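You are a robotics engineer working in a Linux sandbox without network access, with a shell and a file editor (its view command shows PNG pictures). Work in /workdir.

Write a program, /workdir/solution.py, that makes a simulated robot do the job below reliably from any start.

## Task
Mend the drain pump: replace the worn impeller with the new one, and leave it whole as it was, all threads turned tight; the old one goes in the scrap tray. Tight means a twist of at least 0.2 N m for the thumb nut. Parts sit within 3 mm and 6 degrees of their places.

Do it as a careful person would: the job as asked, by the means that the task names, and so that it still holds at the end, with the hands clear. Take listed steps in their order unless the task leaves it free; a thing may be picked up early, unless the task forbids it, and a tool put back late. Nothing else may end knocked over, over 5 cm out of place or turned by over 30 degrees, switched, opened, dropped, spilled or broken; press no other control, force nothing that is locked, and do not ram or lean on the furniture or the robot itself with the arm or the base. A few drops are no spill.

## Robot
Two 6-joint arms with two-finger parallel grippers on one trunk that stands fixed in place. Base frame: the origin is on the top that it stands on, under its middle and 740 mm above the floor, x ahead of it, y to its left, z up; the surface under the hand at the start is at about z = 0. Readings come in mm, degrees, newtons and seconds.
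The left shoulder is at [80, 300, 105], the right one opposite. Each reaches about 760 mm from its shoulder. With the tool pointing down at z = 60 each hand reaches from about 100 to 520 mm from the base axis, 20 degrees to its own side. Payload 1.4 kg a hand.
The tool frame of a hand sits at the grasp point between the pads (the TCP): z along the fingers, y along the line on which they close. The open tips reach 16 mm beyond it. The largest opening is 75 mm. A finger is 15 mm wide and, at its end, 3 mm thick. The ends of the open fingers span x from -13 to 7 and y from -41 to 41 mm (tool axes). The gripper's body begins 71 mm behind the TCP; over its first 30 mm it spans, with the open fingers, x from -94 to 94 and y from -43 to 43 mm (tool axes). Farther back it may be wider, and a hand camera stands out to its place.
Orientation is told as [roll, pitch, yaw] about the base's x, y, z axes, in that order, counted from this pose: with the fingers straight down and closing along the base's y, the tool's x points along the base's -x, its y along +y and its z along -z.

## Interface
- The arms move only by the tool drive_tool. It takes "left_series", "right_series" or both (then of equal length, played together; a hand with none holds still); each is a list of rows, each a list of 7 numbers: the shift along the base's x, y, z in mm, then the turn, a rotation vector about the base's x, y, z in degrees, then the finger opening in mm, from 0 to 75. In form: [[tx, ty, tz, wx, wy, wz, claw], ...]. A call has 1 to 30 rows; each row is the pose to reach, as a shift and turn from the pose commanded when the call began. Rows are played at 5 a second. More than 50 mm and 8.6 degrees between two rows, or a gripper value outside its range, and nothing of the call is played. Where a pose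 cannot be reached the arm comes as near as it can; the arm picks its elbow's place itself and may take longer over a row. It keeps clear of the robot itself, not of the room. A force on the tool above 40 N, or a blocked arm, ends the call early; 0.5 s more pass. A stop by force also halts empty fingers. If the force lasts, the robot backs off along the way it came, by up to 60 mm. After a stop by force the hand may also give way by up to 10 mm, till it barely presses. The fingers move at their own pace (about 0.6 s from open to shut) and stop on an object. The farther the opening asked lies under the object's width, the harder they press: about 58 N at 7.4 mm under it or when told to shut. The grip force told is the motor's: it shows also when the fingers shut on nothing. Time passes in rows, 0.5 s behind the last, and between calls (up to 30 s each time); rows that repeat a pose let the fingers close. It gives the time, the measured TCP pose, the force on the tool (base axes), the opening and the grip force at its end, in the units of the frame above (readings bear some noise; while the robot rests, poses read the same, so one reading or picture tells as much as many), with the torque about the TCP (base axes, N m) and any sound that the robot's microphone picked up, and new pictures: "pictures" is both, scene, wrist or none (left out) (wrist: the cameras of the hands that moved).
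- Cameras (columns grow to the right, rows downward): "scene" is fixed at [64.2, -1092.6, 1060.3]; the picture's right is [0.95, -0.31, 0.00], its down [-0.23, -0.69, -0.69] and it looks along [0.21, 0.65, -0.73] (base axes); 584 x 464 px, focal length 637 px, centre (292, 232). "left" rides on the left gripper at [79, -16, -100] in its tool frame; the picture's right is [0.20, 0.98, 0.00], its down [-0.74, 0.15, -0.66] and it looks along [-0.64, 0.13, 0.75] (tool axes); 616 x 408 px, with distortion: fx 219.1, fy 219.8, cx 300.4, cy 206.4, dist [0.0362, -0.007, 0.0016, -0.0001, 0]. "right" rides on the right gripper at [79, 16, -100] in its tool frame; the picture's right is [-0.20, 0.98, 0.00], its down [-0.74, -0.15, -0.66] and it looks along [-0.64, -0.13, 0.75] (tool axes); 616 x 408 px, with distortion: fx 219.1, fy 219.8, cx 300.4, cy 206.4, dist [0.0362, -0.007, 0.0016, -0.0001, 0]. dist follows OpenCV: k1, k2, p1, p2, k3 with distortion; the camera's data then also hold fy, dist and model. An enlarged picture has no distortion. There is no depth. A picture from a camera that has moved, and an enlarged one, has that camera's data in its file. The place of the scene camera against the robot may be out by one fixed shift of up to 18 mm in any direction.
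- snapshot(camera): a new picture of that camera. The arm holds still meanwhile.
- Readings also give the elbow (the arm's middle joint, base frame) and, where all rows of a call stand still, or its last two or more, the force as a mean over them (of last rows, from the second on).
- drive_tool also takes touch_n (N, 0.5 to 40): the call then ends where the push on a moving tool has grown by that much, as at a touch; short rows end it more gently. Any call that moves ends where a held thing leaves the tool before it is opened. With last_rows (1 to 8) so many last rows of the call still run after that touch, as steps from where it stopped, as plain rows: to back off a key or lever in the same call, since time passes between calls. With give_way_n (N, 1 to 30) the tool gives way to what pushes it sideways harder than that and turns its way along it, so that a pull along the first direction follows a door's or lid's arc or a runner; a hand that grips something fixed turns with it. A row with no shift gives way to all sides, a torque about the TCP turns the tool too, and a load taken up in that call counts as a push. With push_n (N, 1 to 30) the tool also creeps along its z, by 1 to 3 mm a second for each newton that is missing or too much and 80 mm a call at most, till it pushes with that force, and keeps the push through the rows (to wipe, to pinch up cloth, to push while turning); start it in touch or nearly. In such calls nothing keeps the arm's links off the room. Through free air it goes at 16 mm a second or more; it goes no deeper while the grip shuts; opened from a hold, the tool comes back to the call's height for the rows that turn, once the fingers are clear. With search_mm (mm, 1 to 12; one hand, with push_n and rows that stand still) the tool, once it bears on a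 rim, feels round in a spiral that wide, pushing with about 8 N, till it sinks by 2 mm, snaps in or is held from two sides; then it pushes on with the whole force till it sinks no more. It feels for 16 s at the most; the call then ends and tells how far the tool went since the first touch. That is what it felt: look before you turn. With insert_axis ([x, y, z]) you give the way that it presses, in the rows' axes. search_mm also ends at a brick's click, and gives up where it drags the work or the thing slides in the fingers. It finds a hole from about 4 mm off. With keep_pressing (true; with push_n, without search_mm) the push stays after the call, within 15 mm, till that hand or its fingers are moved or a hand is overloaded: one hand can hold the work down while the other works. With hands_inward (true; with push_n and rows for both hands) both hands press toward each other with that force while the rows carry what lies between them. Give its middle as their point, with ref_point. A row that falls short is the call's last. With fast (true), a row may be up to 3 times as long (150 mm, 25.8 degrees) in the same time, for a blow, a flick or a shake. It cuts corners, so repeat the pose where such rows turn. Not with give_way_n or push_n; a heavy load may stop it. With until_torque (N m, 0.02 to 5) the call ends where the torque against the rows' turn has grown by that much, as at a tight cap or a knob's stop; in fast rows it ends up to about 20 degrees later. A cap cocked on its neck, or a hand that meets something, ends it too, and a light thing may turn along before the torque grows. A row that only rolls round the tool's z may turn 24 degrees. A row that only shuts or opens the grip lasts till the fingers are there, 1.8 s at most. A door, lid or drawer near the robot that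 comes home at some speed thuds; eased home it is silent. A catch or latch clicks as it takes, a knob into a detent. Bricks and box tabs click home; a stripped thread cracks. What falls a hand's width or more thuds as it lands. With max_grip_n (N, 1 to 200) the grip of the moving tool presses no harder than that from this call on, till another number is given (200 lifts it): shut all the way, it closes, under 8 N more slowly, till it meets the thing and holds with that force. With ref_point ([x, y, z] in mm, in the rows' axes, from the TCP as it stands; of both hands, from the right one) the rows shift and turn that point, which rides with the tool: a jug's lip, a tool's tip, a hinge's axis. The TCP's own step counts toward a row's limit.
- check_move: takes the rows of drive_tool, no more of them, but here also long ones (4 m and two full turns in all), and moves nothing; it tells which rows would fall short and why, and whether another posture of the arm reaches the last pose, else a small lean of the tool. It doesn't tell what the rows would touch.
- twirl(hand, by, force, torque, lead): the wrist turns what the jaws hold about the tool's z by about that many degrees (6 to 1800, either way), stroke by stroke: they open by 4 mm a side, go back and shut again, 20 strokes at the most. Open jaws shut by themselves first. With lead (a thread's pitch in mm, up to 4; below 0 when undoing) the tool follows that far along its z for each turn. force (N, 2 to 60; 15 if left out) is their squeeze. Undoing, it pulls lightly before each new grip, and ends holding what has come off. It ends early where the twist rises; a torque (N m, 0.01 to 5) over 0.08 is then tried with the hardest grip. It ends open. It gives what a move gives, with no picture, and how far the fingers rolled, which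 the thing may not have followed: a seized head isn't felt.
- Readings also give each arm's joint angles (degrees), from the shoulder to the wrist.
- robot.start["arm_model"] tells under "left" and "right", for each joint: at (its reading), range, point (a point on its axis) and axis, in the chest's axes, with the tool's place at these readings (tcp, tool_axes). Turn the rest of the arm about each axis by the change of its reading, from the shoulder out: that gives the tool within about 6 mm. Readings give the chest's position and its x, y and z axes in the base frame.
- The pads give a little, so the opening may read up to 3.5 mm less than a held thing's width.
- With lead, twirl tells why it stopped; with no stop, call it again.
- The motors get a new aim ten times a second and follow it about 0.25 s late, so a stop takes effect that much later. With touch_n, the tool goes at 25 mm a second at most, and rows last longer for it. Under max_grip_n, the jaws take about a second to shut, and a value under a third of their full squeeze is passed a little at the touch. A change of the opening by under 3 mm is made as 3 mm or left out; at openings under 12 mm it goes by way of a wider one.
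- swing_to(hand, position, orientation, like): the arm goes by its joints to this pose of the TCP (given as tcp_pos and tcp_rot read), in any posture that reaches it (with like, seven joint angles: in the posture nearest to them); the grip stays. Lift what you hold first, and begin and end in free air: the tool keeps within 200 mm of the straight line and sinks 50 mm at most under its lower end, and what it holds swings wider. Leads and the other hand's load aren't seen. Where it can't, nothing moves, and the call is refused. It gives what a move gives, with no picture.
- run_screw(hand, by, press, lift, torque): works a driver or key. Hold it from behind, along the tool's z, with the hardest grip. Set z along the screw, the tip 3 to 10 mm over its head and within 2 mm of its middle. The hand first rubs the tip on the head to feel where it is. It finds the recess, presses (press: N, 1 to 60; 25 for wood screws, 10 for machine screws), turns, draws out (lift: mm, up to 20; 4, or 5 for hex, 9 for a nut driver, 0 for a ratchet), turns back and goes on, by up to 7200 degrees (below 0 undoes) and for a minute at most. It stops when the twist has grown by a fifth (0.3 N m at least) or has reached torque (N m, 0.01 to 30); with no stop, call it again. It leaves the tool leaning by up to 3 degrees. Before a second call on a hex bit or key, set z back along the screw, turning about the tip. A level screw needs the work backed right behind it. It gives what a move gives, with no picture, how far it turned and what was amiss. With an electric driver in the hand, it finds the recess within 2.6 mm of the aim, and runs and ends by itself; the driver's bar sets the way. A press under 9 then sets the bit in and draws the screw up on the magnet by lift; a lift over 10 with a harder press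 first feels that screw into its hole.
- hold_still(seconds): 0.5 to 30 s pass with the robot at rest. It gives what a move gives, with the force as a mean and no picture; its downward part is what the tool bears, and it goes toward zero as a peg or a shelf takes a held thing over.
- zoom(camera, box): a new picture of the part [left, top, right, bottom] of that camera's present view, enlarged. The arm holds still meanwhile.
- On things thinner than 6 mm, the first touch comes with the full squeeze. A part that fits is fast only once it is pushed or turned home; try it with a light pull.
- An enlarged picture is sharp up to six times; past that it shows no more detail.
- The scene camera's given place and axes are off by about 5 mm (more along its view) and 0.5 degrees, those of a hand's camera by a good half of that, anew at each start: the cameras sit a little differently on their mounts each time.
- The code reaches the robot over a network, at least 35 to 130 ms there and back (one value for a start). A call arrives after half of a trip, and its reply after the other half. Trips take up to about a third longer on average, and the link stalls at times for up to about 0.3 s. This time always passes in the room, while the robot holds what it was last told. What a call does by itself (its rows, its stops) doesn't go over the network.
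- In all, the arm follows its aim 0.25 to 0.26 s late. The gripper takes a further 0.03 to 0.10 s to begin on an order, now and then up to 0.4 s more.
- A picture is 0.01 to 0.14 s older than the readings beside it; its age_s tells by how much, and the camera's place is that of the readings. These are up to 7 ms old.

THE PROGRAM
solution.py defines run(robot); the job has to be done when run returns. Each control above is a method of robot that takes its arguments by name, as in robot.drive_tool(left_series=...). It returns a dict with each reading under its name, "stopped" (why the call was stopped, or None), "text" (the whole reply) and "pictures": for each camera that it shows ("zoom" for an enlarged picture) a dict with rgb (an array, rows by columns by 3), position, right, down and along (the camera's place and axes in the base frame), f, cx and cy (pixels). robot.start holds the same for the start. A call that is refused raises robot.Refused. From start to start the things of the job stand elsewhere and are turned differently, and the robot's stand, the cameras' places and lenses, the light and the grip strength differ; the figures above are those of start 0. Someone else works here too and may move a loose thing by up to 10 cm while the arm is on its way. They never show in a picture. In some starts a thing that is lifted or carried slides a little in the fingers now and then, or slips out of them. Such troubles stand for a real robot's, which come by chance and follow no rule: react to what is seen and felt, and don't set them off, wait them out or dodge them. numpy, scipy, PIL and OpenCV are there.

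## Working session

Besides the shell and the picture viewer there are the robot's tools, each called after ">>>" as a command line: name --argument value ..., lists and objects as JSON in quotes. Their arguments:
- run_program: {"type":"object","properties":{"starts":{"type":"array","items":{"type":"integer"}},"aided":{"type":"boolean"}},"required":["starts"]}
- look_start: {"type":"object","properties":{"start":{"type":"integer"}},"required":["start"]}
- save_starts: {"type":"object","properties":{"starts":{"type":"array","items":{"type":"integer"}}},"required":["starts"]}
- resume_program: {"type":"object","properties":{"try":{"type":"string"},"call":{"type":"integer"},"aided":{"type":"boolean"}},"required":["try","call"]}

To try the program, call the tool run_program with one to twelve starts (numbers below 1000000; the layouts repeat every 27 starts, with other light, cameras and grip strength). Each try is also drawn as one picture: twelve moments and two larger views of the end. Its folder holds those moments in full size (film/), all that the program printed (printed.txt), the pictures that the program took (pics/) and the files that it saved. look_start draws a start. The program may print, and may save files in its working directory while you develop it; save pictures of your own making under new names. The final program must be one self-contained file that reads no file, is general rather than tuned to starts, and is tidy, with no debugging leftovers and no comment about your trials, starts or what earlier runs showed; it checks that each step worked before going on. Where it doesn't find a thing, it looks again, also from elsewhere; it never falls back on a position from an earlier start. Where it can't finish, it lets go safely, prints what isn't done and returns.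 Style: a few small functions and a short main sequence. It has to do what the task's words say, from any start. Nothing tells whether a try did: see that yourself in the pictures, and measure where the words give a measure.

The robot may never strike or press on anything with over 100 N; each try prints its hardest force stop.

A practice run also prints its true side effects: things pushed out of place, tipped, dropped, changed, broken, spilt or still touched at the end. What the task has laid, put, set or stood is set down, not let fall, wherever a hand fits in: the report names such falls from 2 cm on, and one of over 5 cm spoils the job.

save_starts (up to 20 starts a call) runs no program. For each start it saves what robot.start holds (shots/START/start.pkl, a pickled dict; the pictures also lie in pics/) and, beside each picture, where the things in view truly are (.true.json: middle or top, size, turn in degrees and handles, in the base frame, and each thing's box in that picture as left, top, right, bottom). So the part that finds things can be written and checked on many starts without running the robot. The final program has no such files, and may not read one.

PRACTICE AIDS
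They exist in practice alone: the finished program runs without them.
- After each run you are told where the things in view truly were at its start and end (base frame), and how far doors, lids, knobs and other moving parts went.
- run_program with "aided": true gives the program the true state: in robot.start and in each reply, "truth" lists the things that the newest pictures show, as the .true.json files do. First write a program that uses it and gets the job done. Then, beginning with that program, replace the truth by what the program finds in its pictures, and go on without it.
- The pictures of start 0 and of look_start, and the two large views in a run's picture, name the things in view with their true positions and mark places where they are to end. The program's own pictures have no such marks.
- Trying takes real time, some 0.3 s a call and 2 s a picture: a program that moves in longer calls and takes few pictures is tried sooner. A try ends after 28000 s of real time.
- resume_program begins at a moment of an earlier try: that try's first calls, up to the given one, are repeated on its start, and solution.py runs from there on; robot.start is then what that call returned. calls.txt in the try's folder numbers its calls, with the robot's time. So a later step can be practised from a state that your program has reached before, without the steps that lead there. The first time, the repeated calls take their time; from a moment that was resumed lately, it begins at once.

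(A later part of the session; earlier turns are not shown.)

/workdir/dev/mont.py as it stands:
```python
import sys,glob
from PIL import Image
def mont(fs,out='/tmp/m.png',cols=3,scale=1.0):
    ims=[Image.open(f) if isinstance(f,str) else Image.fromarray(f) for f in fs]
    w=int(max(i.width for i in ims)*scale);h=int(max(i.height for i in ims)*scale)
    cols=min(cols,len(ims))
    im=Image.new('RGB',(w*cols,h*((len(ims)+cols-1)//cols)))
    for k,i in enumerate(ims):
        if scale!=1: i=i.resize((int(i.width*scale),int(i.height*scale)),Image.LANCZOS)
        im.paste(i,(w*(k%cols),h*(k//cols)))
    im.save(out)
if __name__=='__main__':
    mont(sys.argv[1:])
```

```bash
cd /workdir && cat src/60_carry*
```

```text
# ---------------------------------------------------------------- taking, setting down and fitting

NEAR, FAR = 4, 18  # mm that a part may be off after a small move and after a long one
NUDGES = (0, 0), (1.4, 0), (-1.4, 0), (0, 1.4), (0, -1.4)  # mm; tried in turn on a part that does not go home


def sight(cell, hand, part, slack, base=None):
    """From one close picture, correct the pose of a part and of the one that it is on or above."""
    base = base or (cell.pump if part.carrier is cell.pump else part)
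    middle = 0.6 * part.middle + 0.4 * base.middle
    view = hand.look(middle, 1.3 * norm(part.middle - middle) + part.radius + 8 + 1.5 * slack)
    axis, ways = base.pose[:3, 2], [NUT_FLIPPED] if base in cell.nuts else yawed(-12, -6, 6, 12)
    if not any(cell.see(hand, view, base, doubt, ways if doubt > NEAR else ()) for doubt in sorted({slack, FAR})):
        raise base.missing()
    if axis @ base.pose[:3, 2] < 0:
        raise Trouble(f"the {base.name} is the other way round")
    if part is not base and not any(cell.see(hand, view, part, doubt) for doubt in (2, 8)):
        raise part.missing()


def line_up(hand, look, goal, tolerance):
    """Look and move by turns until the hand stands at the pose that `goal` gives."""
    for attempt in range(10):
        look(NEAR if attempt else FAR)
        miss = apply(goal(), GRIP) - apply(hand.pose, GRIP)
        turned = norm(turn_between(hand.pose, goal()))
        note("  miss", miss, turned, hand.sag * 10)  # dev
        if max(norm(miss[:2]), abs(miss[2]) / 2, turned / 2) < tolerance * (1 + 0.15 * attempt):
            return
        hand.reach(goal())
    raise Trouble("the hand does not come to rest where it should")


def effort(hand, posts, tool, lift):
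    return strain(hand, posts, tool, lift) + abs(joint_angles(hand.name, tool)[5] / 45) ** 3


def plan_grip(cell, part, target):
    """The hand, and its pose in the part's frame, that best serve both to take and to deliver it."""
    options = []
    for hand, lean in itertools.product(cell.hands, (10, 18, 26, 34, 42)):
        posts, grips = cell.posts(hand), [gripping(UP * part.grip, yaw, lean) for yaw in range(0, 360, 15)]
        taking, giving = ([effort(hand, posts, frame @ grip, part.entry + 15) for grip in grips]
                          for frame in (part.pose, target))
        stride = part.period // 15
        options += [(taking[i] + min(giving[i % stride::stride]) + (lean / 15) ** 2 + 8 * (hand is not cell.busy),
                     hand, grip) for i, grip in enumerate(grips)]
    cost, hand, grip = min(options, key=lambda option: option[0])
    note(" plan", part.name, cost, hand.name)  # dev
    if cost > cell.effort_limit:
        raise (cell.pump if part.carrier is cell.pump else part).missing()
    return hand, grip


def best_turn(cell, part, target):
    """Of the ways in which a held part may stand at a target, the easiest, in the target's frame."""
    hand, posts = part.carrier, cell.posts(part.carrier)
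    return min(part.turns(), key=lambda way: effort(hand, posts, target @ way @ inv(part.local), part.entry + 15))


def hover(cell, part):
    """Take a hand to where it has a good look at a part."""
    hand, grip = plan_grip(cell, part, part.pose)
    travel(cell, hand, raised(part.pose @ grip, 50), 75)
    return hand


def straddle(cell, hand, part, grip, claw):
    """Bring the open fingers down on both sides of a part."""
    above = part.height - part.grip + 10
    travel(cell, hand, raised(grip(), above + 30), claw)
    line_up(hand, lambda slack: sight(cell, hand, part, slack), lambda: raised(grip(), above), 1.3)
    hand.rise(apply(grip(), GRIP)[2] - apply(hand.pose, GRIP)[2], step=7)


def lift(cell, hand, part):
    """Raise a gripped part. One that is still fast on the pump is only pulled lightly, and left."""
    before, pull = hand.pose[2, 3], (3.5 if part in cell.nuts else 7) + 0.013 * norm(part.middle - hand.shoulder)
    support, local = part.carrier, part.local
    part.settle(part.pose, hand)
    hand.rise(pull, step=4)
    note("  lift", hand.pose[2, 3] - before)  # dev
    if support is cell.pump:
        if hand.pose[2, 3] < before + 3:
            part.carrier, part.local = support, local
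            hand.rise(-pull)
            return False
        hand.rise(part.entry + 5, step=4)
    return True


def pick(cell, hand, part, grip):
    """Grip a part with the tool at a pose in the part's frame, and lift it."""
    straddle(cell, hand, part, lambda: part.pose @ grip, part.width + 16)
    sight(cell, hand, part, 2 * NEAR)
    hand.set_claw(part.width - 5)
    if not hand.grips or abs(hand.gap - part.width) > 3.5:
        raise part.missing()
    if not lift(cell, hand, part):
        raise Trouble(f"the {part.name} does not come off")


def let_go(part, support):
    hand = part.carrier
    part.settle(part.pose, support)
    hand.set_claw(part.width + 16)
    hand.rise(part.height - part.grip + 25, step=8)


def parking_spot(cell, hand, part, space=60):
    """A pose on the bare bench near a part, with space for the hand and within its easy reach."""
    free = cell.bare.copy()
    for other in cell.standing():
        if other is not part:
            free &= distances(other.middle) > other.foot
    room = distance_transform_edt(free) * CELL - part.radius
    cost = (distances(part.middle) + 4 * (abs(distances(hand.shoulder) - 300) - 70).clip(0)
            + 2 * (170 - CELLS[..., 0]).clip(0) + 3 * (space - room).clip(0) + 1000 * (room < 25))
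    spot = CELLS[np.unravel_index(cost.argmin(), cost.shape)]
    return upright(*spot, yaw_of(part.pose) + bearing(spot - hand.shoulder) - bearing(part.middle - hand.shoulder))


def check_bare(cell, hand, part, spot):
    """Make sure that nothing has come to lie where a part is to be set down. No spot is tried twice."""
    view, near = hand.overview(), distances(place_of(spot)) < part.radius + 8
    eye, solids = place_of(view.camera), hand.body() + placed(part.pose, part.model)
    open_to_view = np.zeros_like(near)
    open_to_view[near] = (first_hit(solids, eye, CELLS[near] - eye)[0] < 0) & view.shows(view.pixel(CELLS[near]))
    covered = binary_opening(open_to_view & ~view.bare_cells(), iterations=2)
    note("  covered", covered.sum(), open_to_view.sum(), near.sum())  # dev
    cell.bare &= ~covered & (distances(place_of(spot)) > 10)
    if covered.any():
        raise Trouble(f"something lies where the {part.name} was to go")


def put_down(cell, part, support, target):
    """Lower a held part onto the pose that `target` gives, until it stands, and let it go."""
    hand, way = part.carrier, best_turn(cell, part, target())
    travel(cell, hand, raised(target() @ way @ inv(part.local), 50))
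    if support:
        sight(cell, hand, support, FAR)
    else:
        check_bare(cell, hand, part, target())
    if cell.see(hand, hand.look(part.middle, part.radius + 20), part, 2 * NEAR):
        hand.reach(raised(target() @ way @ inv(part.local), 16))
    held_up = hand.lower(24 + part.pose[2, 3] - target()[2, 3])
    if held_up < 5:
        raise Trouble(f"the {part.name} found nothing to stand on")
    hand.rise(held_up - 2)
    let_go(part, support)
    sight(cell, hand, part, 2 * NEAR)


def tumble(cell, nut):
    """Take a nut that has fallen over and set it down upright, or else on its side and facing the hand."""
    options, leans = [], (-36, 0, 36, 42)
    yaws = bearing(nut.pose[:3, 2]) + np.arange(0, 360, 180 if tilt_of(nut.pose) < 135 else 30)
    for hand in cell.hands:
        posts, spot = cell.posts(hand), apply(parking_spot(cell, hand, nut, 120), UP * nut.grip)
        picks, drops = ([(tool, effort(hand, posts, tool, 20)) for tool in tools] for tools in (
            [gripping(nut.middle, yaw, lean) for yaw in yaws for lean in leans],
            [gripping(spot, yaw, lean) for yaw in range(0, 360, 20) for lean in leans]))
        for (take_at, taking), (drop_at, dropping) in itertools.product(picks, drops):
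            end = drop_at @ inv(take_at) @ nut.pose
            facing = end[:2, 2] @ (spot - hand.shoulder)[:2] / norm((spot - hand.shoulder)[:2])
            if abs(wrapped(tilt_of(end), 90)) < 27 and tilt_of(end) < 135:
                left_to_do = (120 + 30 * facing) * (tilt_of(end) > 45)
                options.append((taking + dropping + left_to_do, hand, inv(nut.pose) @ take_at, end))
    cost, hand, grip, end = min(options, key=lambda option: option[0])
    note(" tumble", cost, hand.name, tilt_of(nut.pose), tilt_of(end), joint_angles(hand.name, nut.pose @ grip), place_of(end))  # dev
    if cost > 150 + cell.effort_limit:
        raise nut.missing()
    pick(cell, hand, nut, grip)
    put_down(cell, nut, None, lambda: end)


def take(cell, part, target):
    for _ in range(4):
        if tilt_of(part.pose) < 45:
            hand, grip = plan_grip(cell, part, target)
            return pick(cell, hand, part, grip)
        tumble(cell, part)
    raise Trouble(f"the {part.name} does not stand up")


def insert(cell, hand, part, nudge):
    """Line a held part up over its seat and lower it until it is held up; tells how high it is then."""
    def goal():
        return cell.pump.pose @ raised(part.seat, part.entry + 4) @ nudge @ inv(part.local)

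    def look(slack):
        sight(cell, hand, part, slack, cell.pump)
        sight(cell, hand, part, 2)

    line_up(hand, look, goal, 0.6)
    note("  lined", true_rel(cell, part))  # dev
    held_up = hand.lower(part.entry + 20)
    look(NEAR)
    note("  inserted", held_up, true_rel(cell, part))  # dev
    hand.rise(held_up - 2)
    return cell.over_seat(part)


def put_on_pump(cell, part, rests_at):
    """Thread a held part onto its studs or shaft, until it is at most `rests_at` over its seat."""
    hand = part.carrier
    part.seat = part.seat @ best_turn(cell, part, cell.pump.pose @ part.seat)
    travel(cell, hand, cell.pump.pose @ raised(part.seat, part.entry + 29) @ inv(part.local))
    nudges = [upright(x, y, 0, 50 * (x + y) / part.radius) for x, y in NUDGES]
    if part is cell.new:
        nudges += yawed(30, 15, -15)  # the corners of the shaft may point elsewhere
    for nudge in nudges:
        height = insert(cell, hand, part, nudge)
        if height < rests_at:
            let_go(part, cell.pump)
            sight(cell, hand, part, NEAR)
            note("  released", true_rel(cell, part))  # dev
            return
        hand.rise(part.entry + 10 - height, step=4)
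    raise Trouble(f"the {part.name} does not go home")
```

```bash
cd /workdir && cat src/70_nuts* src/80_main*; cat dev/lib.py; cat dev/build.sh; cat dev/ed.py
```

```text
# ---------------------------------------------------------------- turning the nuts

PITCH, THREAD = 1.0, 6.0  # mm a turn; height over the seat at which a nut leaves its thread
OPEN, LIGHT, FIRM = 38.0, 22.5, 10.0  # finger openings asked for at a nut
PINCH, PAD_RATE = 23.0, 7.8  # N of the light grip, which slips on a seated nut; N per mm of the opening
TWIST = 0.38  # N m, beyond the joints' friction


def plan_strokes(cell, nut):
    """The hand, its lean and the yaws (in the pump's frame) between which it best turns a nut."""
    options = []
    for hand, lean in itertools.product(cell.hands, (10, 15, 20, 25)):
        posts = cell.posts(hand)
        yaws = bearing(nut.middle - hand.shoulder) - yaw_of(cell.pump.pose) + np.arange(-110, 111, 10)
        strains = [strain(hand, posts, cell.pump.pose @ gripping(apply(nut.seat, UP * nut.grip), yaw, lean), 12)
                   for yaw in yaws]
        options += [(max(strains[i - 1:j + 2]) + 500 / (j - i) + (lean / 10) ** 2, hand, lean, yaws[i], yaws[j])
                    for i, j in itertools.combinations(range(1, len(yaws) - 1), 2) if j - i >= 6]
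    note(" strokes", [round(float(v)) if not isinstance(v, Hand) else v.name for v in min(options, key=lambda option: option[0])])  # dev
    return min(options, key=lambda option: option[0])[1:]


class Strokes:
    """A hand at a nut that turns it stroke by stroke; `way` is 1 to undo it and -1 to do it up."""

    def __init__(self, cell, nut, way):
        self.cell, self.nut, self.way, self.offset = cell, nut, way, np.zeros(3)
        self.hand, self.lean, *ends = plan_strokes(cell, nut)
        self.start, self.sweep = ends[way < 0], ends[1] - ends[0]
        self.lead, self.friction = PITCH * self.sweep / 360, []
        straddle(cell, self.hand, nut, lambda: self.grip(self.sweep / 2), OPEN)
        self.go_back(self.sweep / 2, gain=0.9)
        for _ in range(3):
            if norm(self.miss) > 1.5:
                self.go_back(30, gain=0.7)
        self.hand.set_claw(LIGHT)
        self.light = LIGHT + np.clip((self.hand.read("gripper_force") - PINCH) / PAD_RATE, -1.3, 1.3)
        self.hand.set_claw(OPEN)

    @property
    def height(self):
        return self.cell.over_seat(self.nut)

    @property
    def miss(self):
        """How far the hand has to go to be on the nut at the start of a stroke."""
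        return apply(self.grip(0), GRIP) - self.offset - apply(self.hand.pose, GRIP)

    def grip(self, angle, press=0.0):
        """The tool's pose on the nut, so many degrees into a stroke."""
        point = place_of(self.nut.local) + UP * (self.nut.grip + self.way * PITCH * angle / 360 - press)
        return pose(self.offset) @ self.cell.pump.pose @ gripping(point, self.start + self.way * angle, self.lean)

    def twist(self):
        return -self.way * self.hand.read("ft_torque")[2]

    def way_forth(self, press):
        return [self.grip(a, press) for a in (*np.linspace(0, self.sweep, 1 + int(np.ceil(self.sweep / 20))), self.sweep)]

    def way_back(self, angle):
        """Back to the start of the stroke and a little beyond, so that the joints' friction is taken up."""
        return [self.grip(a) for a in (angle, *np.linspace(angle, -10, 2 + int(angle / 20))[1:], 0)]

    def go_back(self, angle, gain=0.4):
        self.hand.play(self.way_back(angle), OPEN, swing=21)
        self.correct(gain)

    def correct(self, gain=0.4):
        """Allow for the arm's lag, and see where the nut is now."""
        self.offset = self.offset + gain * self.miss
        sight(self.cell, self.hand, self.nut, NEAR)
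        self.friction.append(self.twist())
        note("  stroke", self.height, self.miss, self.twist(), true('drain pump motor'), true_of(self.nut, self.nut.pose), int(time.time() - DEV['t0']))  # dev

    def quick(self, tighter=0.0, press=0.0):
        forth, back = self.way_forth(press), self.way_back(self.sweep)
        claws = [OPEN] + [self.light - tighter] * len(forth) + [OPEN] * len(back)
        self.hand.play([self.grip(0)] + forth + back, claws, swing=21)
        self.correct()

    def draw_off(self):
        """A stroke with a light pull; tells whether the nut has come off."""
        self.hand.play([self.grip(0)] * 2, [OPEN, self.light])
        self.hand.play(self.way_forth(-2), swing=21)
        if lift(self.cell, self.hand, self.nut):
            self.hand.set_claw(FIRM)
            return True
        self.go_back(self.sweep)
        return False

    def creep(self, angles, claw, limit, press=0.0):
        """Turn in steps until the twist has grown to a limit; gives the last angle and the twist."""
        self.hand.set_claw(claw)
        for angle in angles:
            self.hand.play([self.grip(angle, press)] * 2, swing=21)
            twist = self.twist() - np.median(self.friction)
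            note("   creep", angle, twist, turn_between(self.hand.aim, self.hand.pose)[2], self.hand.read("force"), self.hand.gap)  # dev
            if twist > limit:
                break
        return angle, twist

    def careful(self):
        """A stroke that stops where the nut meets its seat and then tightens; tells whether it is tight."""
        before = self.cell.pump.pose
        angle, twist = self.creep(np.arange(20, self.sweep, 20), self.light, 0.13)
        if twist > 0.13:
            angle, twist = self.creep(angle + np.arange(0, 25, 2), FIRM, TWIST, press=8)
            self.hand.play([self.grip(angle - 2)])
        self.hand.set_claw(OPEN)
        self.go_back(angle)
        pump_slides = abs(turn_between(before, self.cell.pump.pose)[2]) > 4
        return twist > (0.7 * TWIST if pump_slides else TWIST)


def unscrew(cell, nut):
    """Turn a nut up its thread until the hand has it."""
    strokes = Strokes(cell, nut, 1)
    first = strokes.height
    for turned in np.arange(0, 3600, strokes.sweep):
        stuck = turned > 350 and strokes.height < first + 0.5
        if strokes.height < THREAD - 1.6 and turned < 2400:
            strokes.quick(tighter=stuck * turned / 250)
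        elif strokes.draw_off():
            return
    raise Trouble("a thumb nut does not come undone")


def screw_tight(cell, nut):
    strokes = Strokes(cell, nut, -1)
    seated_by = 360 * (strokes.height + 1) / PITCH
    for turned in np.arange(0, 4500, strokes.sweep):
        if strokes.height > 1.1 + strokes.lead and turned < seated_by:
            strokes.quick(press=2 * (strokes.height > THREAD - 1))
        elif strokes.careful():
            strokes.hand.rise(30, step=8)
            return
    raise Trouble("a thumb nut does not get tight")


# ---------------------------------------------------------------- the job

TRIES = 10


def study(cell, part):
    """See from close by which way the outlet points, so that the cover can be put back that way."""
    hand = hover(cell, part)
    if not cell.see(hand, hand.look(cell.pump.middle, 110), cell.pump, FAR, yawed(120, 240)):
        raise cell.pump.missing()


def park(cell, part):
    """Take a part off the pump and stand it on the bench."""
    if part.carrier is cell.pump and part in cell.nuts:
        unscrew(cell, part)
    elif part.carrier is cell.pump:
        take(cell, part, parking_spot(cell, cell.busy, part))
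    if part.carrier in cell.hands:
        spot = parking_spot(cell, part.carrier, part)
        put_down(cell, part, None, lambda: spot)


def confirm(cell, part):
    """See that a part lies on the pump or in the tray, as it is thought to."""
    if part.carrier is cell.tray:
        sight(cell, hover(cell, part), cell.tray, FAR)
    sight(cell, cell.busy, part, FAR)


def scrap(cell, part):
    """Lay a part in the tray, or see that it still lies there."""
    if part.carrier is cell.tray:
        return confirm(cell, part)
    if part.carrier not in cell.hands:
        take(cell, part, cell.tray.pose @ TRAY_FLOOR)
    put_down(cell, part, cell.tray, lambda: cell.tray.pose @ TRAY_FLOOR)


def mount(cell, part):
    """Put a part on the pump, and do it up if it is a nut."""
    rests_at = THREAD + 2.5 if part in cell.nuts else 3
    if part.carrier not in cell.hands and (part.carrier is not cell.pump or cell.over_seat(part) > rests_at):
        take(cell, part, cell.pump.pose @ part.seat)
    if part.carrier in cell.hands:
        put_on_pump(cell, part, rests_at)
    if cell.over_seat(part) > rests_at:
        raise Trouble(f"the {part.name} has not gone home")
    if part in cell.nuts:
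        screw_tight(cell, part)
    part.local = part.seat


def seen_on(cell, part, support, local):
    """Whether a missing part shows on the pump or the tray, about at a pose in that one's frame."""
    before = part.carrier, part.local
    part.carrier, part.local = support, local
    with contextlib.suppress(Trouble):
        confirm(cell, part)
    if part.lost:
        part.carrier, part.local = before
    return part.known


def recover(cell, part):
    """Look for a missing part on its studs or shaft, in the tray, and on the bench."""
    over_pump = part.seat is not None and norm((part.middle - cell.pump.middle)[:2]) < 100
    if over_pump and seen_on(cell, part, cell.pump, raised(part.seat, THREAD / 2)):
        return
    if part is cell.worn and seen_on(cell, part, cell.tray, TRAY_FLOOR):
        return
    find(cell, part)


def back_off(cell):
    """After trouble: let go of whatever is not carried, and rise."""
    hand = cell.busy
    for part in cell.held(hand):
        if not hand.grips:
            part.settle(part.pose, None)
        part.lost = not hand.grips
    if not cell.held(hand):
        hand.set_claw(np.clip(hand.gap + 12, 45, 75))
    with contextlib.suppress(Trouble):
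        hand.rise(np.clip(240 - hand.aim[2, 3], 0, 45), step=48)
    hand.sync()


def persist(cell, step, part):
    """Do a step; after trouble, back off, find out where things are and try again."""
    for attempt in range(TRIES):
        cell.effort_limit = AWKWARD * (1 + attempt / 5)
        try:
            if attempt:
                back_off(cell)
            for other in cell.parts:
                if other.lost:
                    recover(cell, other)
            save_cell(cell)  # dev
            note("STEP", step.__name__, part.name, "call", DEV['calls'], int(time.time() - DEV['t0']))  # dev
            return step(cell, part)
        except Trouble as trouble:
            note("TROUBLE", trouble)  # dev
            reason = trouble
            if attempt:
                cell.busy.snags.append(joint_angles(cell.busy.name, cell.busy.goal))
    raise reason


def empty_hand(cell):
    """After giving up: stand whatever is still carried on the bench."""
    for _ in range(TRIES):
        with contextlib.suppress(Trouble):
            back_off(cell)
            for part in cell.held(cell.busy):
                park(cell, part)
            return


def plan(cell):
    return ([(study, cell.cover)] + [(park, nut) for nut in cell.nuts]
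            + [(park, cell.cover), (scrap, cell.worn), (mount, cell.new), (mount, cell.cover)]
            + [(mount, nut) for nut in cell.nuts] + [(scrap, cell.worn)])


def run(robot):
    cell = Cell(robot)
    steps = plan(cell)
    try:
        survey(cell)
        while steps:
            persist(cell, *steps[0])
            del steps[0]
    except Trouble as trouble:
        print(f"Gave up: {trouble}. Not done:", ", ".join(f"{step.__name__} the {part.name}" for step, part in steps))
        empty_hand(cell)
    with contextlib.suppress(Trouble):
        retire(cell)
    note("DONE", DEV['calls'], int(time.time() - DEV['t0']))  # dev
# offline helpers: exec(open('dev/lib.py').read())
import glob,json,sys,os
sys.path.insert(0,'/workdir/dev')
for _f in sorted(glob.glob('/workdir/src/*.py'))+['/workdir/dev/devtools.py']: exec(compile(open(_f).read(),_f,'exec'))
from mont import mont
from scipy.optimize import least_squares
def note(*x): print(*[round(float(v), 2) if isinstance(v, (float, np.floating)) else v for v in x])
def mark(view,points,agree):
    im=getattr(view,'im',None)
    if im is None: im=view.im=view.rgb.copy()
    for u,g in zip(view.pixel(points),agree): cv2.circle(im,(int(round(u[0])),int(round(u[1]))),1,(0,255,0) if g else (255,0,255),-1)
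def load(f):
    p=json.load(open(f.replace('.png','.json'))); p['rgb']=np.array(Image.open(f).convert('RGB')); return p
def bundle(views,build,D,free,rounds=4,slack=(12,4,4),cols=3):
    """views: [View, guess, others]"""
    for it in range(rounds):
        m=build(D); data=[]
        for v in views:
            v[0].im=None
            T,q=fit(v[0],m,v[1],v[2],slack if it==0 else (2,1,1)); v[1]=T
            if it in (0,rounds-1): print(place_of(T),euler(T),round(q,2))
            sol=placed(T,m); pts,nor,st=visible_edges(v[0],sol,list(v[2])); px=v[0].pixel(pts)
            off,tr=nearest_edges(edge_response(v[0],px,nor,st,10),np.zeros(len(pts)),4 if it<rounds-2 else 2)
            # reference: nearest hull edge of owner
            refs=[]
            cand=[]
            for i,s in enumerate(sol):
                ring=cv2.convexHull(v[0].pixel(s.points).astype(np.float32),returnPoints=False)[:,0]
                cand+=[(i,a,b) for a,b in zip(ring,np.roll(ring,-1))]
            A=np.array([sol[i].points[a] for i,a,b in cand]);B=np.array([sol[i].points[b] for i,a,b in cand])
            for p in pts:
                t=(((p-A)*(B-A)).sum(1)/(((B-A)**2).sum(1)+1e-9)).clip(0,1); k=norm(A+(B-A)*t[:,None]-p,axis=1).argmin(); refs.append((*cand[k],t[k]))
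            data.append((refs,px+nor*off[:,None],nor,tr))
        cache={}
        def res(x):
            key=tuple(x[:len(free)])
            if key not in cache:
                m=build({**D,**dict(zip(free,x))}); cache[key]=[np.array([m[i].points[a]*(1-t)+m[i].points[b]*t for i,a,b,t in d[0]]) for d in data]
            out=[]
            for j,(v,(refs,tg,nor,tr)) in enumerate(zip(views,data)):
                c=x[len(free)+6*j:][:6]; T=pose(c[:3])@swung(v[1],apply(v[1],np.mean(cache[key][j],0)),c[3:])
                out.append(((v[0].pixel(apply(T,cache[key][j]))-tg)*nor).sum(1)*tr)
            return np.concatenate(out+[(x[:len(free)]-[D[k] for k in free])*.5])
        if free:
            s=least_squares(res,np.r_[[D[k] for k in free],np.zeros(6*len(views))],loss='cauchy',f_scale=1.,max_nfev=8,x_scale=1.)
            D.update(zip(free,s.x)); print({k:round(float(D[k]),2) for k in free})
    mont([v[0].im for v in views],cols=cols)
def look_at(view,u,v,r=3): return (view.looks[v-r:v+r+1,u-r:u+r+1].mean((0,1))/LOOK_WEIGHT).round(2).tolist()

DEV['n']=0
def zooms(run):
    return sorted(glob.glob('/workdir/runs/%s/pics/*zoom*.png'%run), key=lambda f:int(os.path.basename(f).split('_')[0]))
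import re
def nums(s): return [float(v) for v in re.findall(r'-?\d+\.?\d*', s)]
def seen(run):
    """list of (n, name, q, frame, line index), lines"""
    L=open('/workdir/runs/%s/log.txt'%run).read().split('\n'); out=[]
    for i,l in enumerate(L):
        m=re.match(r'   (see|spot) (\d+) ([a-z ]+) ([\d.]+) \[(.*?)\] \[(.*?)\]',l)
        if m: out.append((int(m[2]),m[3],float(m[4]),pose(nums(m[5]),Rotation.from_euler('xyz',nums(m[6]),degrees=True).as_matrix()),i))
    return out,L
def last_cell(run):
    return pickle.load(open(sorted(glob.glob('/workdir/runs/%s/cell*.pkl'%run))[-1],'rb'))
def hand_state(L,i):
    while not L[i].startswith(('    .','  !!')): i-=1
    w=L[i].split(); return {'l':0,'r':1}[w[3]], float(L[i].split('gap')[1].split()[0])
def draw_map(cell, dots=(), path='/tmp/m.png'):
    """top view: x up, y left, 0.7 px/mm"""
    im=np.full((680,1120,3),255,np.uint8); P=lambda p:(int(560-p[1]*.7),int(640-p[0]*.7))
    for p in CELLS[cell.bare]: cv2.circle(im,P(p),2,(200,215,235),-1)
    for c in cell.clutter: cv2.circle(im,P(c),4,(int(c[3]*.94),0,int(255-c[3]*.94)),-1)
    for c in cell.posts()[len(cell.clutter):]:
        if c[2]<1000: cv2.circle(im,P(c),int(c[2]*.7),(0,0,0),1)
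    for d in dots: cv2.circle(im,P(d),3,(0,160,0),-1)
    Image.fromarray(im).save(path)
def pump_views(run, step, k=0):
    """(view, frame, others, riders model, line) for each sighting of the pump in the k-th such step"""
    S,L=seen(run); Z=zooms(run); data=last_cell(run)
    st=[i for i,l in enumerate(L) if l.startswith('STEP')]
    mine=[i for i in st if L[i].startswith('STEP '+step)]
    if len(mine)<=k: return
    i0=mine[k]; i1=min([i for i in st if i>i0]+[len(L)])
    cell=load_cell(None,'/workdir/runs/%s/cell%04d.pkl'%(run,int(L[i0].split('call')[1].split()[0])))
    for j,(n,name,q,frame,i) in enumerate(S):
        if not(i0<i<i1 and name=='pump' and L[i].startswith('   see')): continue
        h,gap=hand_state(L,i); c=data['cams'][h]; v=View(load(Z[n-1]),c['correction'])
        others=placed(v.camera@inv(c['mount']@c['correction']),fingers(gap)+PALM)
        riders=[s for r in cell.parts if r.carrier is cell.pump for s in placed(r.local,r.model)]
        if step.startswith('mount') and j+1<len(S) and S[j+1][0]==n:
            m={p.name:p.model for p in cell.parts}[S[j+1][1]]; others=others+placed(S[j+1][3],m)
        yield v,frame,others,riders,q,L[i]
#!/bin/bash
# build.sh [experiment]: dev build; build.sh final: clean build
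cd /workdir
if [ "$1" = final ]; then cat src/*.py | grep -v '# dev$' > solution.py
else cat src/*.py dev/devtools.py ${1:+dev/$1.py} > solution.py; fi
python3 -m py_compile solution.py
def sub(f,a,b,n=1):
    f='/workdir/src/'+f+'.py'; s=open(f).read(); assert s.count(a)>=1,(f,a); assert n==0 or s.count(a)==n,(f,a,s.count(a)); open(f,'w').write(s.replace(a,b))
def cut(f,a,b,new):
    """replace from the start of a up to (not including) b"""
    f='/workdir/src/'+f+'.py'; s=open(f).read(); i=s.index(a); j=s.index(b,i+1) if b else len(s); open(f,'w').write(s[:i]+new+s[j:])
```

```bash
cd /workdir && cat dev/devtools.py; echo ------; cat /tmp/t1.py; echo ------; cat /tmp/t5.py; echo -----; cat dev/regress.py; ls runs | tail -30; df -h . | tail -1
```

```text
# ---- dev tools
import pickle, time
from PIL import Image
np.set_printoptions(precision=1, suppress=True, linewidth=220)
DEV = dict(n=0, view=None, truth=[], t0=time.time(), calls=0)
def note(*x):
    with open('log.txt', 'a') as f:
        print(*[round(float(v), 2) if isinstance(v, (float, np.floating)) else v for v in x], file=f)
def mark(view, points, agree):
    if DEV['view'] is not view:
        DEV['view'] = view; DEV['n'] += 1; DEV['im'] = view.rgb.copy()
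    for u, g in zip(view.pixel(points), agree):
        cv2.circle(DEV['im'], (int(round(u[0])), int(round(u[1]))), 1, (0, 255, 0) if g else (255, 0, 255), -1)
    Image.fromarray(DEV['im']).save('fit%03d.jpg' % DEV['n'], quality=80)
def seen_truth(reply):
    DEV['truth'] = reply.get('truth', []); DEV['calls'] += 1
def true(*names):
    return [(*[int(v) for v in x['centre']], int(x['yaw']), x['tilt']) for x in DEV['truth'] if x['name'] in names]
def true_of(part, frame):
    t = true({'pump': 'drain pump motor', 'cover': 'pump cover'}.get(part.name, part.name))
    return min(t, key=lambda x: norm(np.array(x[:2]) - place_of(frame)[:2])) if t else ''
def trace(h, n, options):
    DEV['calls'] += 1
    extra = ' | '.join(l for l in h.reply['text'].split('\n') if not l.startswith(('clock', 'left_', 'right_', 'chest', 'right joints allow', 'left joints allow', 'stops so far')))
    note('    .' if not extra.strip() else '  !!', DEV['calls'], h.reply['clock'], h.name[0], n, h.read('tcp_pos'), 'lag', place_of(h.pose) - place_of(h.aim), 'F', h.read('force'), 'T', (h.read('ft_torque') * 100).astype(int), 'gap', h.gap, float(h.read('gripper_force')), options or '', extra)
def euler(T): return Rotation.from_matrix(T[:3, :3]).as_euler('xyz', degrees=True)
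def save_cell(cell, name=None):
    cams = cell.hands + [cell.scene]; robot = cams[0].robot
    keep = [(c, dict(c.__dict__)) for c in cams]
    for c in cams:
        c.robot = None
        if hasattr(c, 'reply'): c.reply = {k: v for k, v in c.reply.items() if k not in ('pictures', 'arm_model')}
    def plain(o):
        d = dict(o.__dict__)
        for k in ('model', 'rough', 'lens', 'robot'): d.pop(k, None)
        if 'carrier' in d: d['carrier'] = None if o.carrier is None else (cell.parts + cell.hands).index(o.carrier)
        return d
    data = dict(parts=[plain(p) for p in cell.parts], cams=[plain(c) for c in cams], lens=[dict(c.lens.__dict__, rgb=None, looks=None) for c in cams],
                busy=cell.hands.index(cell.busy), bare=np.packbits(cell.bare), clutter=cell.clutter)
    for c, d in keep: c.__dict__.update(d)
    pickle.dump(data, open(name or 'cell%04d.pkl' % DEV['calls'], 'wb'))
def load_cell(robot, path):
    data = pickle.load(open(path, 'rb'))
    class Fake: pass
    fake = Fake(); fake.start = pickle.load(open('/workdir/shots/0/start.pkl', 'rb'))
    cell = Cell(fake)
    for p, d in zip(cell.parts, data['parts']):
        p.local, p.seat, p.lost = d['local'], d['seat'], d['lost']; p.carrier = None if d['carrier'] is None else (cell.parts + cell.hands)[d['carrier']]
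    for c, d, l in zip(cell.hands + [cell.scene], data['cams'], data['lens']):
        c.__dict__.update(d); c.robot = robot; c.lens.__dict__.update(l)
    cell.busy = cell.hands[data['busy']]; cell.clutter = data['clutter']
    cell.bare = np.unpackbits(data['bare'])[:cell.bare.size].reshape(cell.bare.shape).astype(bool)
    return cell
def true_rel(cell, part):
    rel = inv(cell.pump.pose @ part.seat) @ part.pose
    t, p = true_of(part, part.pose), true('drain pump motor')
    out = 'seen %s %s' % (place_of(rel), euler(rel))
    if t and p:
        P = upright(*p[0][:2], 0, p[0][3] * 0 + [x['yaw'] for x in DEV['truth'] if x['name'] == 'drain pump motor'][0])
        out += ' true %s pump %s' % (t, p[0])
    return out
def resume(robot, path, first):
    cell = load_cell(robot, path)
    for step, part in plan(cell)[first:]:
        persist(cell, step, part)
    retire(cell)
    note("DONE")
------
exec(open('/workdir/dev/lib.py').read())
import glob
NUTP=Part("thumb nut", NUT, 15, 13, 25.4, 12, None, NUT_FALLEN)
def respot(run, only=None):
    S,L=seen(run); Z=zooms(run); data=last_cell(run)
    for n,name,q,frame,i in S:
        if name!='thumb nut' or not L[i].startswith('   spot'): continue
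        if only and n not in only: continue
        tr=L[i].split('(')[-1]
        t=nums(tr) if '(' in L[i] else None
        if not t or norm(np.array(t[:2])-frame[:2,3])>40: continue
        j=i
        while not L[j].startswith('   candidate'): j-=1
        place=np.array(nums(L[j])[:3])
        p=load(Z[n-1]); scene=p['rgb'].shape[0]==464 or abs(p['position'][2]-1060)<60
        h,gap=hand_state(L,i); c=data['cams'][2 if scene else h]; v=View(p,c['correction'])
        body=[] if scene else placed(v.camera@inv(c['mount']@c['correction']),fingers(gap)+PALM)
        size=NUTP.radius*v.f/norm(place-place_of(v.camera))
        f,qq=best_fit(v,NUT,[upright(*place)@a for a in NUTP.attitudes],body,(12,12,2,8),due=.9*size)
        print(run,n,'scene' if scene else 'hand ','old %.2f tilt %3.0f'%(q,tilt_of(frame)),' new %.2f tilt %3.0f'%(qq,tilt_of(f)),apply(f,UP*9).round(),f[:3,2].round(2),'true',t,flush=True)
for run in sys.argv[1:]:
    respot(run, range(222,256) if run=='040_start140' else None)
------
exec(open('/workdir/dev/lib.py').read())
run='042_start79'; S,L=seen(run); Z=zooms(run); data=last_cell(run); ims=[]
for n in (53,230):
    k=[j for j,s in enumerate(S) if s[0]==n][0]; i=S[k][4]
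    h,gap=hand_state(L,i); c=data['cams'][h]
    flipped=S[k][3]; up=flipped@inv(NUT_FLIPPED)
    print(L[S[k-1][4]][:120]); print(L[i][:120])
    for g,sl in ((up,(8,8,2,4)),(up,(3,3,6,4)),(raised(up,-8),(8,8,2,4))):
        v=View(load(Z[n-1]),c['correction']); body=placed(v.camera@inv(c['mount']@c['correction']),fingers(gap)+PALM)
        f,a=fit(v,NUT,g,body,sl); mark(v,*DEV['fits'][f.tobytes()]); print(n,place_of(f),euler(f),a.sum(),len(a)); ims.append(v.im)
mont(ims,cols=3)
-----
# refit logged sightings (all but the strokes) with two edge responses
exec(open('/workdir/dev/lib.py').read())
def note(*x): pass
def mark(*x): pass
class Cam:
    def __init__(s,b): s.b=b
    def body(s): return s.b
def cases(run, names):
    S,L=seen(run); Z=zooms(run); data=last_cell(run)
    st=[i for i,l in enumerate(L) if l.startswith('STEP')]+[len(L)]
    for i0,i1 in zip(st,st[1:]):
        cell=load_cell(None,'/workdir/runs/%s/cell%04d.pkl'%(run,int(L[i0].split('call')[1].split()[0])))
        for j,(n,name,q,frame,i) in enumerate(S):
            if not(i0<i<i1 and name in names and L[i].startswith('   see')): continue
            h,gap=hand_state(L,i); c=data['cams'][h]; v=View(load(Z[n-1]),c['correction'])
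            others=placed(v.camera@inv(c['mount']@c['correction']),fingers(gap)+PALM)
            part={p.name:p for p in cell.parts}[name]
            for k in (j-1,j+1):
                if 0<=k<len(S) and S[k][0]==n and S[k][1]!=name:
                    o={p.name:p for p in cell.parts}[S[k][1]]; others=others+placed(S[k][3],o.model)
            yield n,name,q,frame,v,(cell.whole(part)),others
040_start151
040_start154
040_start156
040_start158
040_start159
040_start161
041_start140
041_start144
041_start147
041_start151
041_start162
041_start163
041_start164
041_start165
041_start5
041_start68
041_start76
041_start79
042_start144
042_start147
042_start166
042_start167
042_start168
042_start169
042_start170
042_start171
042_start172
042_start173
042_start174
042_start79
/dev/vda        252G   11G   71G  13% /
```

```bash
cd /workdir; grep -nE 'spot|candidate|STEP|TROUBLE' runs/042_start169/log.txt | head -70 | cut -c1-220
```

```text
10:   candidate [495.  90.   0.] 0.47
11:   spot 2 new impeller 0.05 [489.8  84.4  -3. ] [-0.1  0.1 31.9] (382, -564, 12, -25, 0)
12:   candidate [455. 135.   0.] 0.44
13:   spot 3 new impeller 0.13 [462.2 139.8   5.2] [-0.1  0.3 16.8] (382, -564, 12, -25, 0)
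14:   candidate [500. 300.   0.] 0.42
15:   spot 4 new impeller 0.11 [502.  278.5   2.9] [ 0.  -0.1 -0.7] (382, -564, 12, -25, 0)
19:   candidate [390. 245.   0.] 0.31
20:   spot 6 pump 0.11 [405.3 219.1   5.6] [ -0.6   0.5 -13. ] (379, -368, 51, -144, 0)
21:   candidate [ 270. -140.    0.] 0.7
22:   spot 7 scrap tray 0.88 [ 297.6 -150.7    5.2] [ -1.2  -2.3 -14.6] (285, -120, 14, -104, 0)
23:   candidate [470. 275.   0.] 0.54
24:   spot 8 new impeller 0.12 [472.5 267.5   0.4] [ 0.1  0.2 13.8] (382, -564, 12, -25, 0)
25:   candidate [525. 300.   0.] 0.39
26:   spot 9 new impeller 0.07 [520.2 307.4  -4. ] [ 0.1 -0.1 27.8] (382, -564, 12, -25, 0)
27:   candidate [435. 190.   0.] 0.38
28:   spot 10 new impeller 0.18 [443.2 183.3   7.7] [ 0.   0.1 -1.1] (382, -564, 12, -25, 0)
35:   candidate [ 375. -545.    0.] 0.84
36:   spot 12 new impeller 0.4 [ 382.5 -551.4   -1. ] [ 1.9  0.9 -4.3] (382, -564, 12, -25, 0)
37:   candidate [ 375. -440.    0.] 0.35
38:   spot 13 new impeller 0.14 [ 383.  -432.6    4.5] [-0.1  0.3 16.9] (382, -564, 12, -25, 0)
39:   candidate [  -5. -645.    0.] 0.34
40:   spot 14 new impeller 0.0 [  -5. -645.    0.] [ 0.  0. 45.] (382, -564, 12, -25, 0)
44:   candidate [ 335. -390.    0.] 0.32
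45:   spot 16 pump 0.85 [ 344.5 -400.5  -11.1] [  -1.1   -4.6 -149.3] (379, -368, 51, -144, 0)
46:   candidate [ 505. -240.    0.] 0.76
47:   spot 17 new impeller 0.31 [ 508.5 -248.8   10.8] [-0.8 -0.2 36.4] (382, -564, 12, -25, 0)
48:   candidate [ 515. -330.    0.] 0.66
49:   spot 18 new impeller 0.2 [ 522.1 -332.3    8.8] [ 0.2  0.6 45.5] (382, -564, 12, -25, 0)
50:   candidate [ 350. -320.    0.] 0.54
51:   spot 19 new impeller 0.11 [ 355.8 -325.9    7.7] [ 0.1  0.4 18.6] (382, -564, 12, -25, 0)
55:   candidate [ 545. -195.    0.] 0.78
56:   spot 20 new impeller 0.22 [ 554.7 -185.4    2.9] [-0.4 -0.   1. ] (382, -564, 12, -25, 0)
57:   candidate [ 565. -335.    0.] 0.68
58:   spot 21 new impeller 0.19 [ 575.  -330.     7.1] [ 0.1 -0.1 44.2] (382, -564, 12, -25, 0)
59:   candidate [ 580. -435.    0.] 0.66
60:   spot 22 new impeller 0.2 [ 590.1 -426.7    3.6] [ 0.3  0.  44. ] (382, -564, 12, -25, 0)
64:   candidate [ 375. -545.    0.] 0.86
65:   spot 23 new impeller 0.37 [ 379.7 -548.2    4.2] [ 0.5 -1.2 27.1] (382, -564, 12, -25, 0)
66:   candidate [ 600. -555.    0.] 0.68
67:   spot 24 new impeller 0.22 [ 605.  -555.8   10.1] [-0.7  0.6 13.4] (382, -564, 12, -25, 0)
68:   candidate [ 585. -495.    0.] 0.51
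69:   spot 25 new impeller 0.15 [ 588.4 -489.8    1.6] [ 0.1  0.4 31.9] (382, -564, 12, -25, 0)
72:   candidate [ 510. -225.    0.] 0.78
73:   spot 26 new impeller 0.31 [ 516.5 -237.6    5.9] [ 0.2  0.7 38.2] (382, -564, 12, -25, 0)
74:   candidate [ 565. -200.    0.] 0.62
75:   spot 27 new impeller 0.14 [ 555.3 -211.8  -13.9] [-0.1 -0.  44.2] (382, -564, 12, -25, 0)
76:   candidate [ 520. -350.    0.] 0.62
77:   spot 28 new impeller 0.28 [ 531.2 -343.     9.8] [ 0.8  0.9 29.6] (382, -564, 12, -25, 0)
80:   candidate [ 510. -245.    0.] 0.8
81:   spot 29 new impeller 0.27 [ 516.5 -236.8    3.5] [ 0.4  0.9 41.4] (382, -564, 12, -25, 0)
82:   candidate [ 520. -345.    0.] 0.69
83:   spot 30 new impeller 0.22 [ 527.  -342.2    4.9] [-0.   0.1 30.8] (382, -564, 12, -25, 0)
84:   candidate [ 480. -300.    0.] 0.61
85:   spot 31 new impeller 0.1 [ 473.9 -296.7   -8.6] [0.1 0.1 2. ] (382, -564, 12, -25, 0)
92:   candidate [ 590. -200.    0.] 0.69
93:   spot 32 new impeller 0.18 [ 595.9 -197.8    5.4] [ 0.1  0.3 44.9] (382, -564, 12, -25, 0)
94:   candidate [460. 110.   0.] 0.49
95:   spot 33 new impeller 0.08 [459.8 113.8  -0.1] [ 0.  -0.1 15.8] (382, -564, 12, -25, 0)
96:   candidate [ 635. -160.    0.] 0.48
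97:   spot 34 new impeller 0.03 [ 640.4 -161.3   11.5] [-0.   0.1 45.8] (382, -564, 12, -25, 0)
100:   candidate [ 590. -250.    0.] 0.62
101:   spot 35 new impeller 0.0 [ 590. -250.    0.] [0. 0. 0.] 
102:   candidate [ 620. -365.    0.] 0.6
103:   spot 36 new impeller 0.0 [ 620. -365.    0.] [0. 0. 0.] 
104:   candidate [ 635. -470.    0.] 0.6
105:   spot 37 new impeller 0.0 [ 635. -470.    0.] [ 0.  0. 15.] 
108:   candidate [ 610. -240.    0.] 0.68
109:   spot 38 new impeller 0.0 [ 610. -240.    0.] [0. 0. 0.] 
110:   candidate [ 680. -570.    0.] 0.62
111:   spot 39 new impeller 0.0 [ 680. -570.    0.] [0. 0. 0.] 
```

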